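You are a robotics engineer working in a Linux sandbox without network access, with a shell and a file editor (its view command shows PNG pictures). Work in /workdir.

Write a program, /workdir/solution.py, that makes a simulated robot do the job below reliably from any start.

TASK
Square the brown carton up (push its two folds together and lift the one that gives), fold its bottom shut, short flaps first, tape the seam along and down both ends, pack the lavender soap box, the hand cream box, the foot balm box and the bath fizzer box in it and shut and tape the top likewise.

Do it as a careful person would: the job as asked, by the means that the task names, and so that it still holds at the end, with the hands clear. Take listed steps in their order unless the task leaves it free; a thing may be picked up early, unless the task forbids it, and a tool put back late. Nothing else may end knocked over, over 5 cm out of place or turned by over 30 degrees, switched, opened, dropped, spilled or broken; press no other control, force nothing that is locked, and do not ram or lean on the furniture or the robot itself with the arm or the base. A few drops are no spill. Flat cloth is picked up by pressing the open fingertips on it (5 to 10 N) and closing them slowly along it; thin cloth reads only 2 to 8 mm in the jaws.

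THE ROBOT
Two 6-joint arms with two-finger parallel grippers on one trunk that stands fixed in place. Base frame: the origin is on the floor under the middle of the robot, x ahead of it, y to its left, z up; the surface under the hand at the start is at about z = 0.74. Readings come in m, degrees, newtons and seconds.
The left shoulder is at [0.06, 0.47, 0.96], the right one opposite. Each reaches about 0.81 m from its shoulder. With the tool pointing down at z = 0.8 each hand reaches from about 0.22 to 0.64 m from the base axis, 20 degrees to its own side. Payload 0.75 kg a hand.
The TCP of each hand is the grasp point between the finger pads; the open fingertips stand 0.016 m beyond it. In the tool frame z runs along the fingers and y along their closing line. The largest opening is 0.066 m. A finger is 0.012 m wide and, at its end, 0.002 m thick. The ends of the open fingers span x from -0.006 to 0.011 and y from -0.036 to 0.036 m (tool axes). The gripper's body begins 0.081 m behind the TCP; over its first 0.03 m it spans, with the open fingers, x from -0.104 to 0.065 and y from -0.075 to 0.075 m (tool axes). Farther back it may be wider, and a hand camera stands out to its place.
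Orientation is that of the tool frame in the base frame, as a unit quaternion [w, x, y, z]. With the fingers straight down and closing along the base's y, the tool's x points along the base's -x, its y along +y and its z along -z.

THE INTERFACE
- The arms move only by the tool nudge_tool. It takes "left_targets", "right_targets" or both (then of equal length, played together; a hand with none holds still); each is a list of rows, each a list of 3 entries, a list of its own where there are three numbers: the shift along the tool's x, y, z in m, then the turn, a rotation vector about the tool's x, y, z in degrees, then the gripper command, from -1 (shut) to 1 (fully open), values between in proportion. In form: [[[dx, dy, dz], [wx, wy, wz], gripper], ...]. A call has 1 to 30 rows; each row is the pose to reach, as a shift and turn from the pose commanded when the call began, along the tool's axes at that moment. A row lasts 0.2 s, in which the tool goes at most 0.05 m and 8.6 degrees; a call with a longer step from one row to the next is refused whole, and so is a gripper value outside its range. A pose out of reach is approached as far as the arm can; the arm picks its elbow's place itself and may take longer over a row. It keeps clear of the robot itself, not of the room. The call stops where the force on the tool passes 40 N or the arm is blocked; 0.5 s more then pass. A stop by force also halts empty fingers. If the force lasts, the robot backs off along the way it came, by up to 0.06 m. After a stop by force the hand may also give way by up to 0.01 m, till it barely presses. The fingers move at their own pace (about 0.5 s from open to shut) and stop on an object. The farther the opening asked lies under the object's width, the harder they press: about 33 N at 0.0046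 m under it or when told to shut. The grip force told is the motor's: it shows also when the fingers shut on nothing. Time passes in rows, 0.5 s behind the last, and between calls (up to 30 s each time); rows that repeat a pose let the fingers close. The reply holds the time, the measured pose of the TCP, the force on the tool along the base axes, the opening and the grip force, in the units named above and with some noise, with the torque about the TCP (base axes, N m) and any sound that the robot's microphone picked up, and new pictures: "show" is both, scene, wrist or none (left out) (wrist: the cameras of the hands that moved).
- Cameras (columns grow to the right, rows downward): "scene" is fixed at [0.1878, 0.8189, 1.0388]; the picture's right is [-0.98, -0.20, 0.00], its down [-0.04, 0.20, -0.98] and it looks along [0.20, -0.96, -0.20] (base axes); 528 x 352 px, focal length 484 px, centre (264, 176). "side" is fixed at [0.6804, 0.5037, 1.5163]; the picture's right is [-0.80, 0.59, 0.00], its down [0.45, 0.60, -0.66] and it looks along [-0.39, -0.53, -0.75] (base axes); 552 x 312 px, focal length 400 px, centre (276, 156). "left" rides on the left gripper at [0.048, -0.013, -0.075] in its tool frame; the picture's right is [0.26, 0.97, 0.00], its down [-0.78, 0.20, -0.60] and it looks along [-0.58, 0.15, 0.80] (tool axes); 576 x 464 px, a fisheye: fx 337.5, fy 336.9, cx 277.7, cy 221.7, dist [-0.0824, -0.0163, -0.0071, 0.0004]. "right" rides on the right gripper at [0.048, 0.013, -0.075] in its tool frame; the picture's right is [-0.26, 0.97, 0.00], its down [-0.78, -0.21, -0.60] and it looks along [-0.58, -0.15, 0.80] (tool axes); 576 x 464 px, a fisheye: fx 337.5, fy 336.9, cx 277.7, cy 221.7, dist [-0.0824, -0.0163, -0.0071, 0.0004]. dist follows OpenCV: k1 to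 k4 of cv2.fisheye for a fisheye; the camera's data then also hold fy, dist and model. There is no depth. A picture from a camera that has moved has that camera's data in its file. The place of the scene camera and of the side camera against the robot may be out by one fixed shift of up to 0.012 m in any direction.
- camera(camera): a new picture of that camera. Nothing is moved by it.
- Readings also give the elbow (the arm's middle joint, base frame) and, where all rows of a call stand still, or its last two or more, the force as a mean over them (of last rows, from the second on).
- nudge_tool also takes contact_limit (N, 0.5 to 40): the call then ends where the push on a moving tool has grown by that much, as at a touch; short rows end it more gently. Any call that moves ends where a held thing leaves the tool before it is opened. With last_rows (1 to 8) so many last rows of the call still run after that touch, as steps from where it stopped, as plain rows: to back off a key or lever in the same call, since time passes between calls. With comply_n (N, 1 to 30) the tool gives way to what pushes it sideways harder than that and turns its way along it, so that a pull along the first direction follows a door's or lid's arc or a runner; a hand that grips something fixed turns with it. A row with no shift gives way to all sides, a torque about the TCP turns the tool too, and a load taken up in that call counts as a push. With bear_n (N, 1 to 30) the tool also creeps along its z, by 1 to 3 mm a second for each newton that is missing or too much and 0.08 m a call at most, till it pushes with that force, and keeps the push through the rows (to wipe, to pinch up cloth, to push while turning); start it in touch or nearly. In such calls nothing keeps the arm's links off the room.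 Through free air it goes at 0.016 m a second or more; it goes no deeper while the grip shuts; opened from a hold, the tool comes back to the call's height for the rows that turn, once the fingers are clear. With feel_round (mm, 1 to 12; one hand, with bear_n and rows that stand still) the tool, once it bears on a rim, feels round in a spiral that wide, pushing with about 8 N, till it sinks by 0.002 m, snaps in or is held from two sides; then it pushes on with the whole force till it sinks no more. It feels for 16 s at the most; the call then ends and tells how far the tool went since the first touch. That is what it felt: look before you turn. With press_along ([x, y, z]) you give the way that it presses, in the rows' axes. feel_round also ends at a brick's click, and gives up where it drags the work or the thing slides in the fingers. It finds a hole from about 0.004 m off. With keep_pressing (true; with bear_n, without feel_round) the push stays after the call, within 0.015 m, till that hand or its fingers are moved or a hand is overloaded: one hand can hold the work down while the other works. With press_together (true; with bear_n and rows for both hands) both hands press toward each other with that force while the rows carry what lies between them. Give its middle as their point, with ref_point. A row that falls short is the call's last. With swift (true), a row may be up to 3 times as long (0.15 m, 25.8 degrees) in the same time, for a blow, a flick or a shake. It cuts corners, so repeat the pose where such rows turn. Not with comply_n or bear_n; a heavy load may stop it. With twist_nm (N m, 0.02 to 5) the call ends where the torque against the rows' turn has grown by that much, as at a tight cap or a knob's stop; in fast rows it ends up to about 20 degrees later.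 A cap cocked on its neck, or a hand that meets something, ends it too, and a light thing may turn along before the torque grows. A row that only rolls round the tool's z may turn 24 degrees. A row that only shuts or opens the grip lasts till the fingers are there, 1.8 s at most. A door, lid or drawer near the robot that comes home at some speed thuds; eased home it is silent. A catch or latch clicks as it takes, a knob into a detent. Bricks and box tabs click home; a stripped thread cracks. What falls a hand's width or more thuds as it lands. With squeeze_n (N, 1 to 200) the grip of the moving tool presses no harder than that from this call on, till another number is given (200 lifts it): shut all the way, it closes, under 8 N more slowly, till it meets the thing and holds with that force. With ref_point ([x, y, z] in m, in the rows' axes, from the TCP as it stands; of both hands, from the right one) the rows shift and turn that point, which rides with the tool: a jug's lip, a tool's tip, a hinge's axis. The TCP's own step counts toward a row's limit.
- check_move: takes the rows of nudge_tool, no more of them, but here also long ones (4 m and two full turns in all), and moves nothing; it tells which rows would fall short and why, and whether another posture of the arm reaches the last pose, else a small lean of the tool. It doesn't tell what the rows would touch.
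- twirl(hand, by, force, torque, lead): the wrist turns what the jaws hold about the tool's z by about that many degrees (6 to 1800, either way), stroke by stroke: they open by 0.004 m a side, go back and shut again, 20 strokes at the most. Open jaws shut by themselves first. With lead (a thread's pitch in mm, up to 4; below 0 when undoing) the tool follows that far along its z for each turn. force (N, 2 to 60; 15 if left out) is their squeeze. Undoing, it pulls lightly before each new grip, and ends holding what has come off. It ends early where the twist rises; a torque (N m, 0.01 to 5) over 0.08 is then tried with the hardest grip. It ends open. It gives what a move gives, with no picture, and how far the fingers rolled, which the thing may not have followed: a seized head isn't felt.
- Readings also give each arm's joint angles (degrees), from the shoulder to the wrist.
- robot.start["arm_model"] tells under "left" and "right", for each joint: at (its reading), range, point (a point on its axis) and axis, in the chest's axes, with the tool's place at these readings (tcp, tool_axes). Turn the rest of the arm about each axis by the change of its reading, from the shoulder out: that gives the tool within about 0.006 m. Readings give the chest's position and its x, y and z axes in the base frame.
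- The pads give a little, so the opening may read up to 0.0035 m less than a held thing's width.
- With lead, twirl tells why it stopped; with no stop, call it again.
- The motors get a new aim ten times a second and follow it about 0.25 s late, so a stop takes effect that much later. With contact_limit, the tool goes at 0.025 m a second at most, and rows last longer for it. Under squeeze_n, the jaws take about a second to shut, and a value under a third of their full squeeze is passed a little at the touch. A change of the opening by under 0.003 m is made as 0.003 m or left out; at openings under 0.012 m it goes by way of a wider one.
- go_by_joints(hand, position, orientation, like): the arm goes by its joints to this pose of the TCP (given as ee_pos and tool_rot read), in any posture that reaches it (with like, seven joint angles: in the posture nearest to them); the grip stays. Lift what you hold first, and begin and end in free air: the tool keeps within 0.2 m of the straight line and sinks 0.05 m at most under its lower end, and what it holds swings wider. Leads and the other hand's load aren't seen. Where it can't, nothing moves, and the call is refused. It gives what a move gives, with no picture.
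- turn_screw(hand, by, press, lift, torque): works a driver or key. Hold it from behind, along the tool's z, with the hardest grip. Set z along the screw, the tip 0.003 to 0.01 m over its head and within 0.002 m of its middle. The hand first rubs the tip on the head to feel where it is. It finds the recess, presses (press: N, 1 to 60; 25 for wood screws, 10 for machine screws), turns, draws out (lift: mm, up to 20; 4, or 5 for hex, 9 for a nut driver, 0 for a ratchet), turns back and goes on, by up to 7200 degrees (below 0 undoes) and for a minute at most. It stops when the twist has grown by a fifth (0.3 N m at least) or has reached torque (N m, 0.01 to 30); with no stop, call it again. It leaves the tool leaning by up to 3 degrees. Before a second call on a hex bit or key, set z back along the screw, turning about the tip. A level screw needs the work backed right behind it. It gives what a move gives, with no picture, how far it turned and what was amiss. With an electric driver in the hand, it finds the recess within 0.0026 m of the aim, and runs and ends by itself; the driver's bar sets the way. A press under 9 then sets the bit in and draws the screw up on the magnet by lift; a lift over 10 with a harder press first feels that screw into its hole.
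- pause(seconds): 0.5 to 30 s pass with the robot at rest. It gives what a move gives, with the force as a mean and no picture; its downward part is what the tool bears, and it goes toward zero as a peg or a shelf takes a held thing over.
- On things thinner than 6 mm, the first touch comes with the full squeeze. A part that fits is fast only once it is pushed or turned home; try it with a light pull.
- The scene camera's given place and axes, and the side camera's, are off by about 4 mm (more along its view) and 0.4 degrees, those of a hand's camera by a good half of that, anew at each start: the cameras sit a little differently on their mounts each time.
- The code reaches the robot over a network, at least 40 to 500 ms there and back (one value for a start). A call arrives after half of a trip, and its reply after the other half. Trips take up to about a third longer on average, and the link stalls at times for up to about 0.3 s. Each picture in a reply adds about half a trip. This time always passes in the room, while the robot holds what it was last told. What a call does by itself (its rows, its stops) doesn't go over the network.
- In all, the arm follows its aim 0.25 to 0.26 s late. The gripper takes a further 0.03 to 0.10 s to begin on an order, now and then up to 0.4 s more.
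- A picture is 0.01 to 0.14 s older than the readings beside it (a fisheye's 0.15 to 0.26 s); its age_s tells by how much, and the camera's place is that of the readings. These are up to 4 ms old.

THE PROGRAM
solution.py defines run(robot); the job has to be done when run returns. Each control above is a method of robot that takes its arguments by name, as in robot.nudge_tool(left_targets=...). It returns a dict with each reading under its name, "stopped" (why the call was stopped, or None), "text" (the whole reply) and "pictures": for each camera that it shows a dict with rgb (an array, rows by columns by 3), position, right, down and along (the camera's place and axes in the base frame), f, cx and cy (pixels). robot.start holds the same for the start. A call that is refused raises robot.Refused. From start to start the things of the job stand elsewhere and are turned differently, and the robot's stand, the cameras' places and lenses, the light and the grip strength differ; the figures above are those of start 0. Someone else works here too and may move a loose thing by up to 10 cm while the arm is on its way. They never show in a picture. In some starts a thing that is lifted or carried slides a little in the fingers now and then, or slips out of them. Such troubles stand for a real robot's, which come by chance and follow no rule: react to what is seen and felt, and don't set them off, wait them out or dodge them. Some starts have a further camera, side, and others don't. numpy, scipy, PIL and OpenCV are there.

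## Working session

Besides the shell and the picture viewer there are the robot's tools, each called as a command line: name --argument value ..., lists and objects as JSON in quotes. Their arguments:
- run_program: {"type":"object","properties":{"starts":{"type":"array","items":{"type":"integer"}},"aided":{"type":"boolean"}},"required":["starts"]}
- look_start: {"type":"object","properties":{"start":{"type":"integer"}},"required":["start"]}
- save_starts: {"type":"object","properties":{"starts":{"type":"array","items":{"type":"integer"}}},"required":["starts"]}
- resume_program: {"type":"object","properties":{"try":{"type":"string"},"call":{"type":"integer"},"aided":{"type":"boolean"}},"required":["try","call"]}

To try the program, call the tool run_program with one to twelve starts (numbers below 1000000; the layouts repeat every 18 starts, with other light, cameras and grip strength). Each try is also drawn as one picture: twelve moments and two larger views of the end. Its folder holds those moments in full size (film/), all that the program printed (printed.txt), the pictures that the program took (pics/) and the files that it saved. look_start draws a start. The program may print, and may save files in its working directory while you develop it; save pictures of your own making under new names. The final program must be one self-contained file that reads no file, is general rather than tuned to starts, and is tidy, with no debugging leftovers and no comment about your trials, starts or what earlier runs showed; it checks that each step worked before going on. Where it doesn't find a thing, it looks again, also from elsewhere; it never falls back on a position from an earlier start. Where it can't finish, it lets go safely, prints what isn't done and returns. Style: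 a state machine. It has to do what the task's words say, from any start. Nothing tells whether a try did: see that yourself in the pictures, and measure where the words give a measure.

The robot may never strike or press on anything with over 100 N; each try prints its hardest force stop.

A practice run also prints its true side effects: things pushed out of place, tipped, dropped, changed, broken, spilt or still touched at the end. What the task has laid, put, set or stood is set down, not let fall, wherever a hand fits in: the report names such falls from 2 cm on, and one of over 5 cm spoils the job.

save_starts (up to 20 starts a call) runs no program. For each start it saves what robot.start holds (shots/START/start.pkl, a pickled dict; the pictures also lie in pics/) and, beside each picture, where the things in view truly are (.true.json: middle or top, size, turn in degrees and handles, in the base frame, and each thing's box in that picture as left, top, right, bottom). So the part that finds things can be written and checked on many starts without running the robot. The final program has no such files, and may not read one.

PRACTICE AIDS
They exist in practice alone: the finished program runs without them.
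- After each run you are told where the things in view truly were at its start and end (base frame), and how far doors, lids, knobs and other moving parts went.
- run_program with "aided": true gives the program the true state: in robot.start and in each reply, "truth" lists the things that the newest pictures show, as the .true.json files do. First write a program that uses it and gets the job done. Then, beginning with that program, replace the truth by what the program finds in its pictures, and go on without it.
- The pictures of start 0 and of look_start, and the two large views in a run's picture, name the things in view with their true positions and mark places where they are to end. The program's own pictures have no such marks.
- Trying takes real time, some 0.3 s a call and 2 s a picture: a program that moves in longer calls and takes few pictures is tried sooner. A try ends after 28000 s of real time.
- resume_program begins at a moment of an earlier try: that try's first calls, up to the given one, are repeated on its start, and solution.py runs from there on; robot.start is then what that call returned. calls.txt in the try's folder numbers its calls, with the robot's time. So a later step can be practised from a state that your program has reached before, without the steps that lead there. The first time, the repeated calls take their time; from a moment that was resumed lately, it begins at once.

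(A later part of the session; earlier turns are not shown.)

```bash
cd /workdir && wc -l src/*.py && cat dev/cfg.py
```

```text
   186 src/10_geometry.py
   266 src/20_motion.py
   163 src/25_space.py
   210 src/30_camera.py
    99 src/40_flat.py
    42 src/45_table.py
    93 src/50_views.py
   111 src/60_carton.py
   181 src/61_touches.py
   111 src/62_boxes.py
   264 src/65_gun.py
   324 src/70_bench.py
   517 src/80_job.py
  2567 total
from lab import *
VERBOSE=True
UNTIL=['return_gun','draw_back']
EACH='run'
def true_rim(J):
    t=J.robot.truth; W=[np.array(t['brown carton'+w]['centre']) for w in ('',' back wall',' left wall',' right wall')]
    yaw=bearing(W[3]-W[2]); yaw+=180*(abs(wrap(yaw-J.carton.rim.yaw))>90)
    return Pose(np.mean(W,0)+(0,0,.0505),rot_z(yaw))
def gun_truth(J):
    t=J.robot.truth.get('tape gun')
    if 'tape gun' not in J.robot.fresh: return ''
    g=J.right.pose@(J.stroke.hold if getattr(J,"stroke",None) else GUN_HOLD).inv(); d=unit(np.array(t['centre'])-t['handles'][0]); m=g.R@unit(vec(.093,.018,0))
    w=np.cross(m,d); R=Rotation.from_rotvec(w).as_matrix()@g.R; U=true_rim(J)
    roller=U.inv()@(t['centre']+R@(ROLLER-(0,0,.029)))
    return 'TRUE %s rot %s th %.1f'%(np.round(1e3*roller),np.round(np.degrees(g.R.T@w)[1:],1),-np.degrees(np.arcsin((U.R.T@d)[1])))
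def tape_pics(J):
    U=J.carton.rim
    for k,(hand,pts) in enumerate((('right',block_points((-.105,-.03,-.05),(-.06,.03,0))),('right',block_points((.06,-.03,-.05),(.105,.03,0))))):
        arm=J.arms[hand]; J.grip(hand,OPEN,2); P=viewing_postures(J.space(hand),U@pts,(.16,.3),150,.9)
        sg=-1 if k==0 else 1
        q=max(P,key=lambda q:sg*unit(U.inv()@(arm.place(q)@arm.lens.mount.p)-(sg*.1,0,0))[0]); J.travel(hand,q); v=J.look(hand)
        grid=np.stack(np.meshgrid(np.arange(-.08,.08,.0005),np.arange(-.07,.21,.0005)),-1); y,s=grid[...,0],grid[...,1]
        G=np.stack([sg*np.where(s<0,.1035,.1035-s),y,np.where(s<0,s+.0035,.0035)],-1)
        im=v.sample(v.rgb,U@G).transpose(1,0,2).copy(); im[:8,::20]=(0,0,255); im[:16,140]=(255,0,0)
        Image.fromarray(np.clip(255*(im/255.)**.75,0,255).astype(np.uint8)).save('t_%03d_%s.png'%(J.robot.n,'far' if k==0 else 'near'))
def hook(J,G):
    def after(r,t,*a,**k):
        pic(J,'scene')
        log('#%d'%J.robot.n,np.round(t.aim*(1e3,1e3,1e3,1,1,1,1,1)).astype(int),'err',np.round(1e3*t.error()).astype(int),'w %.1f'%(1e3*t.arm.width),'G%.0f'%t.arm.reply['right_gripper_force'],'F',np.round(t.rim.R.T@t.arm.force).astype(int),gun_truth(J))
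    G['wrap_method'](Stroke,EACH,after)
    G['wrap_method'](Job,'return_gun',lambda *a:(J.park('left'),tape_pics(J)))
    import sol
    mh=sol.measure_hold
    def mh2(v,t):
        r=mh(v,t); Image.fromarray(v.rgb).save('h_%03d.png'%J.robot.n); log('   hold',r and round(min(np.arange(-.005,.025,.0004),key=lambda h:gun_hold(h).gap(r)[1])*1e3,1),'w %.1f'%(1e3*J.right.width)); return r
    sol.measure_hold=mh2
    sure=sol.is_sure
    def logged(place,score,expected,within):
        r=sure(place,score,expected,within)
        log('   match %.2f'%score,'gap %.0f'%(1e3*place.gap(expected)[0]) if place is not None and expected is not None else '',bool(r)); return r
    sol.is_sure=logged
```

```bash
cd /workdir && cat src/65_gun.py
```

```text
# ------------------------------------------------------------ the tape gun
# Its frame lies on the table under its middle, x from the handle to the roller. It is taken by the handle from above;
# when lifted it swivels in the fingers till the handle's end meets the hand. Upright, its weight twists it a little.

ROLLER, ROLLER_RADIUS = vec(0.1415, -0.0505, 0.029), 0.012
GUN_WEIGHT, GUN_MIDDLE, GUN_HANDLE, HANDLE_WIDTH = 4.5, vec(0.02, 0, 0.029), vec(-0.05, -0.018, 0.029), 0.022
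GUN_PARTS = [((-0.154, -0.03, 0.01), (-0.03, -0.007, 0.048)), ((-0.02, -0.047, 0), (0.09, 0.063, 0.058)),
             ((0.09, -0.063, 0), (0.154, -0.025, 0.058))]
SEAM, WALL_END = BOARD + ROLLER_RADIUS, -0.037
TOP_LEAN, EDGE_LEAN, WALL_LEAN, WALL_BANK = 1, 82, 90, 15


def gun_grasp(height):
    """The tool's pose in the gun's frame, with the fingertips so high over the table."""
    return placed(FINGERTIP, aim(0), (-0.046, -0.018, height))


def gun_hold(height):
    """The tool's pose in the frame of the gun once that has swivelled."""
    pivot = vec(0.003, 0, 0.008)
    return gun_grasp(height) @ Pose(pivot, rot_y(-32 - 600 * height)) @ Pose(-pivot)


def drum(x, y, radius, low, high):
    return np.array([(x + radius * c, y + radius * s, z) for c, s in map(cos_sin, range(0, 360, 15)) for z in (low, high)])


GUN_GRASP, GUN_HOLD = gun_grasp(0.014), gun_hold(0.012)
GUN_LOAD = GUN_HOLD.inv() @ np.vstack([block_points(*part, 0.03) for part in GUN_PARTS])
GUN_SHAPE = [np.array([(x, -0.018 + sy * y, 0.0295 + sz * z) for x in (-0.1535, -0.033)
                       for y, z in ((0.011, 0.0125), (0.007, 0.0165)) for sy in (-1, 1) for sz in (-1, 1)]),
             drum(0.035, 0.008, 0.054, 0.005, 0.055), drum(0.14, -0.052, ROLLER_RADIUS, 0.005, 0.053)]


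def fit_gun(views, guess):
    """The gun's place on the table near a guess, and the share of its outline that fits."""
    x, share, count = fit_outline(views, is_not_mat, lambda x: [moved(guess, *x) @ part for part in GUN_SHAPE], vec(0.02, 0.02, 8))
    return moved(guess, *x), share * (count > 50)


def spot_gun(view):
    """The gun's place, found by its red handle, and the share of its outline that fits."""
    grid, handle = plan_grid(on_table(0.42, -0.52, 0), 0.32, 0.004, 0.035), GUN_SHAPE[0].mean(0) * (1, 1, 0)
    place = match_plan(view.sample(view.evidence(is_red), grid), grid, [GUN_SHAPE[0] - handle], range(0, 180, 4))[0]
    return max((fit_gun([view], place @ Pose(R=rot_z(turn)) @ Pose(-handle)) for turn in (0, 180)), key=lambda fit: fit[1])


def measure_hold(view, tool):
    """How the gun sits in the hand, from the rim of its roll, which shows between the fingers; None if it does not."""
    tape = view.evidence(is_tape)
    band = np.array([[(-0.015, y, 0.055 + z) for y in np.linspace(-0.029, -0.017, 9)] for z in np.linspace(-0.002, 0.002, 8)])

    def contrast(hold):
        values = view.sample(tape, tool @ hold.inv() @ band)
        return values[:4].mean() - values[4:].mean()

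    hold = max(map(gun_hold, np.arange(0.001, 0.022, 0.0004)), key=contrast)
    return hold if contrast(hold) > 0.5 else None


def gun_hand(rim, x, y, z, lean, bank=0, hold=GUN_HOLD):
    """The tool pose that sets the roller at x, y, z in the rim's frame, the gun leaning forward and banked by so much.

    It is set a little askew, so that pushing on it does not swivel it back in the fingers."""
    upright, skew = np.array([[1.0, 0, 0], [0, 0, 1], [0, -1, 0]]), 1 + 1.7 * max(cos_sin(lean)[1], 0)
    return rim @ placed(ROLLER, rot_x(bank) @ upright @ rot_z(90 + lean) @ rot_y(skew), (x, y, z)) @ hold


def allowed_lean(rim, x, y, z, lean, bank=0):
    """As much of a lean as keeps the hand off the robot's stand."""
    while lean > 50 and STAND.distance(gun_hand(rim, x, y, z, lean, bank) @ HAND_BODY) < 0.015:
        lean -= 1
    return lean


class Stroke:
    """Leads the gun's roller along the seam through stations (x, y, z, lean, push along x, push along z)."""

    def __init__(self, rig, rim, hold, station):
        self.rig, self.arm, self.rim, self.hold = rig, rig.right, rim, hold
        self.station, self.aim = np.array(station, float), np.r_[station, 0, 0]
        self.side, self.droop, self.bank, self.extra = 0.0, 0.0, 0.0, np.zeros(3)
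        self.weak = np.interp(self.arm.reply["right_gripper_force"], (22, 30), (1, 0))
        self.q = self.arm.solve(gun_hand(rim, *station[:4]), self.arm.q)
        self.width, rig.heard = self.arm.width, ""

    def seat(self, droop):
        """The tool's pose in the gun's frame, and the roller in the tool's, where the gun has drooped by so many degrees."""
        hold = self.hold @ Pose(R=rot_z(-droop))
        return hold, hold.inv() @ ROLLER

    def posture(self, aim):
        """Joint angles that put the roller in place and, near a straight wrist, give up a little of the gun's bearing."""
        hold, roller = self.seat(aim[6])
        wanted, last = gun_hand(self.rim, *aim[:4], aim[7], hold), self.q

        def misfit(q):
            tool = self.arm.place(q)
            return np.r_[(tool @ roller - wanted @ roller) / 0.0003, to_rotvec(wanted.R.T @ tool.R) / 3,
                         (q - last) / vec(30, 30, 30, 2.5, 30, 30)]

        self.q = least_squares(misfit, last).x
        push = self.rim.R @ (vec(aim[4], 0, aim[5]) + self.extra)
        return self.q + self.arm.give(self.q, vec(0, 0, GUN_WEIGHT), hold.inv() @ GUN_MIDDLE) + self.arm.give(self.q, push, roller)

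    def run(self, *stations, speed=0.02):
        """Go through stations in one move."""
        track = []
        for station in stations:
            last, self.station = self.aim, np.array(station, float)
            self.aim = np.r_[self.station + (0, self.side, 0, 0, 0, 0), self.droop, self.bank]
            self.aim[3] = allowed_lean(self.rim, *self.aim[:4], self.bank)
            step = np.abs(self.aim - last)
            count = max(np.linalg.norm(step[:3]) / speed / ROW_TIME, step[3] / 12 / ROW_TIME, step[4:].max() / 2, 1)
            track += [self.posture(aim) for aim in np.linspace(last, self.aim, 1 + int(np.ceil(count)))[1:]]
        stopped = self.rig.play({"right": [(q, SHUT) for q in track + track[-1:]]})
        expect(not stopped, f"the tape gun was stopped: {stopped}")
        expect(self.arm.has_grip(), "the tape gun has slipped out of the fingers")
        self.width = min(self.width, self.arm.width)

    def error(self):
        """From where the roller would be in an unyielding grip to where it is aimed, in the rim's frame."""
        return self.aim[:3] - self.rim.inv() @ (self.arm.pose @ self.seat(self.aim[6])[1])

    def twist(self):
        """How far the handle forces the jaws apart, which it does from about 2 N across the gun."""
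        return self.arm.width - self.width

    def trail(self):
        """With the gun upright in free air: how far the roller trails by the twist that has stayed."""
        return np.interp(self.twist(), (0.0001, 0.0003, 0.001), (0.007 * self.weak, 0.012, 0.018))

    def hears(self, sound):
        """Whether there was this sound since it was last asked for. Tape rips as it is laid, and snaps where it is cut."""
        heard, self.rig.heard = sound in self.rig.heard, self.rig.heard.replace(sound, "")
        return heard

    def correct(self, within=0.004):
        """Push against whatever holds the roller off its aim, along the axes on which it does not press."""
        free = vec(abs(self.station[4]) < 3, 1, self.station[5] == 0)
        self.extra *= free
        for _ in range(4):
            error = self.error() * free
            if np.abs(error).max() < within:
                return
            stiffness = self.rim.R.T @ self.arm.stiffness(self.seat(self.aim[6])[1]) @ self.rim.R
            self.extra = np.clip(self.extra + 0.7 * (stiffness @ error) * free, -10, 10)
            self.run(self.station)

    def press(self, *stations):
        """Go through stations till tape comes off the roll. Returns whether it did."""
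        self.hears("rip")
        for station in stations:
            self.run(station)
            self.correct()
            if self.hears("rip"):
                return True
        return False

    def lay(self, part, *stations):
        """Like press, but if no tape comes, go back and try a little to either side."""
        back, middle = self.station, self.side
        for side in (0, -0.009, 0.009):
            if side:
                self.side = middle + side
                self.run(back)
            if self.press(*stations):
                return
        raise Trouble(f"no tape comes off the roll on {part}")

    def expect_whole(self, part):
        expect(not self.hears("snap"), f"the tape has broken on {part}")

    def climb(self, y):
        """Up the far wall, leaning more and more, so that the gun's weight helps to press the roller on."""
        for side in (0, -0.009, 0.009):
            self.side = side
            self.run((-0.13, y, -0.034, 12, 0, 0))
            self.correct()
            self.hears("rip")
            for x, z, lean in ((-0.104, -0.034, 12), (-0.101, -0.023, 15), (-0.099, -0.013, 20), (-0.097, -0.004, 26)):
                self.run((x, y, z + 0.003 * self.weak, lean, 5, 0))
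                self.correct(0.005)
            if self.hears("rip"):
                self.hears("snap")
                self.run((-0.092, y, 0.009, 22, 5, 0), (-0.096, y - 0.003, 0.024, 6, 3, 0))
                return
            self.run((-0.13, y, 0, 26, 0, 0))
        raise Trouble("no tape comes off the roll on the far end")

    def roll(self, y, *xs):
        """Along the top, bearing on it at the height where it is felt to be."""
        for x in xs:
            height = np.clip(self.aim[2] - self.error()[2], SEAM - 0.008, SEAM + 0.012)
            self.lay("the seam", (x, y, height, TOP_LEAN, 1, -7))
            expect(self.twist() < 0.002, "the roller has caught on something")

    def feel_top(self):
        """Set the roller down lightly, and from now on take heights from where it comes to rest."""
        x, y, _, lean = self.station[:4]
        self.run((x, y, SEAM, lean, 0, -5))
        self.rim = self.rim.shifted(0, 0, np.clip(-self.error()[2], -0.012, 0.012))

    def feel_edge(self, y, skew):
        """Roll on till the roller drops over the near edge, and from now on take places from that edge and its wall."""
        for x in np.arange(0.104, 0.15, 0.007):
            self.run((x, y, SEAM - 0.004, EDGE_LEAN, 0, -3))
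            if x > 0.11 and self.error()[2] > 0.003:
                edge = vec(BODY[0], 0, 0)
                shift = np.clip(x - self.error()[0] - 0.117, -0.004, 0.025)
                self.rim = self.rim @ Pose(edge + (shift, 0, 0), rot_z(-skew)) @ Pose(-edge)
                self.aim[0] -= shift
                return
        raise Trouble("the roller does not come to the near edge")

    def descend(self, y):
        """Down the near wall. The gun droops as it is pressed on, so that is done bit by bit while the wrist makes up for it."""
        top = -0.008 + 0.007 * self.weak
        self.run((0.124, y, self.station[2], EDGE_LEAN, 0, 0))
        self.bank = WALL_BANK
        for x, side in ((0.113, 0), (0.109, 0.009), (0.105, -0.009), (0.1, 0)):
            self.side, rips = side, []
            self.run((0.122, y, top, WALL_LEAN, 0, 0))
            self.correct()
            self.hears("rip")
            for off, z, push in ((0.004, 0, -2.5), (0.001, -0.006, -4), (0, -0.016, -5), (0, WALL_END + 0.008, -5)):
                self.run((x + off, y, top + z, WALL_LEAN, push, 0))
                expect(self.error()[0] < 0.016, "the roller is not on the near wall")
                self.droop = np.interp(self.twist(), (0.0002, 0.0006, 0.005), (0, 5, 19))
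                if self.hears("snap"):
                    break
                rips.append(self.hears("rip"))
            if any(rips[0 if self.droop > 5 else 2:]):
                return
            self.run((0.124, y, self.station[2], WALL_LEAN, 0, 0))
        raise Trouble("no tape comes off the roll on the near end")

    def cut(self):
        """Tip the gun back till its blade has cut the tape."""
        self.rig.heard = ""
        for lean in (54, 45, 35, 25, 18):
            self.run((self.station[0] + 0.002, *self.station[1:3], lean, -3, 0))
            if self.rig.heard.rfind("snap") > self.rig.heard.rfind("rip"):
                return
            self.correct(0.006)

    def leave(self):
        """Take the roller off the wall that it is on, and up."""
        x, y, z, lean = self.station[:4]
        x = np.copysign(0.13, x) if z < 0 else x
        self.extra[:] = 0
        self.run((x, y, self.aim[2] + 0.006, lean, 0, 0))
        self.run((x, y, 0.04, max(lean, 40) if x > 0.1 else lean, 0, 0), speed=0.06)


def taping_plan(rim):
    """The stroke in two runs, since the wrist passes through straight as the gun leans forward."""
    upright = [(-0.15, 0, -0.02, 9), (-0.1, 0, -0.034, 11)] + [(x, 0, SEAM, TOP_LEAN) for x in (-0.09, 0, 0.09)]
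    leaning = [(x, -0.01, z, allowed_lean(rim, x, -0.01, z, lean, bank), bank)
               for x, z, lean, bank in ((0.094, SEAM, EDGE_LEAN, 0), (0.11, WALL_END, WALL_LEAN, WALL_BANK))]
    return [("right", np.vstack([hand_points(HANDLE_WIDTH), GUN_LOAD]), [gun_hand(rim, *station) for station in run])
            for run in (upright, leaning)]
```

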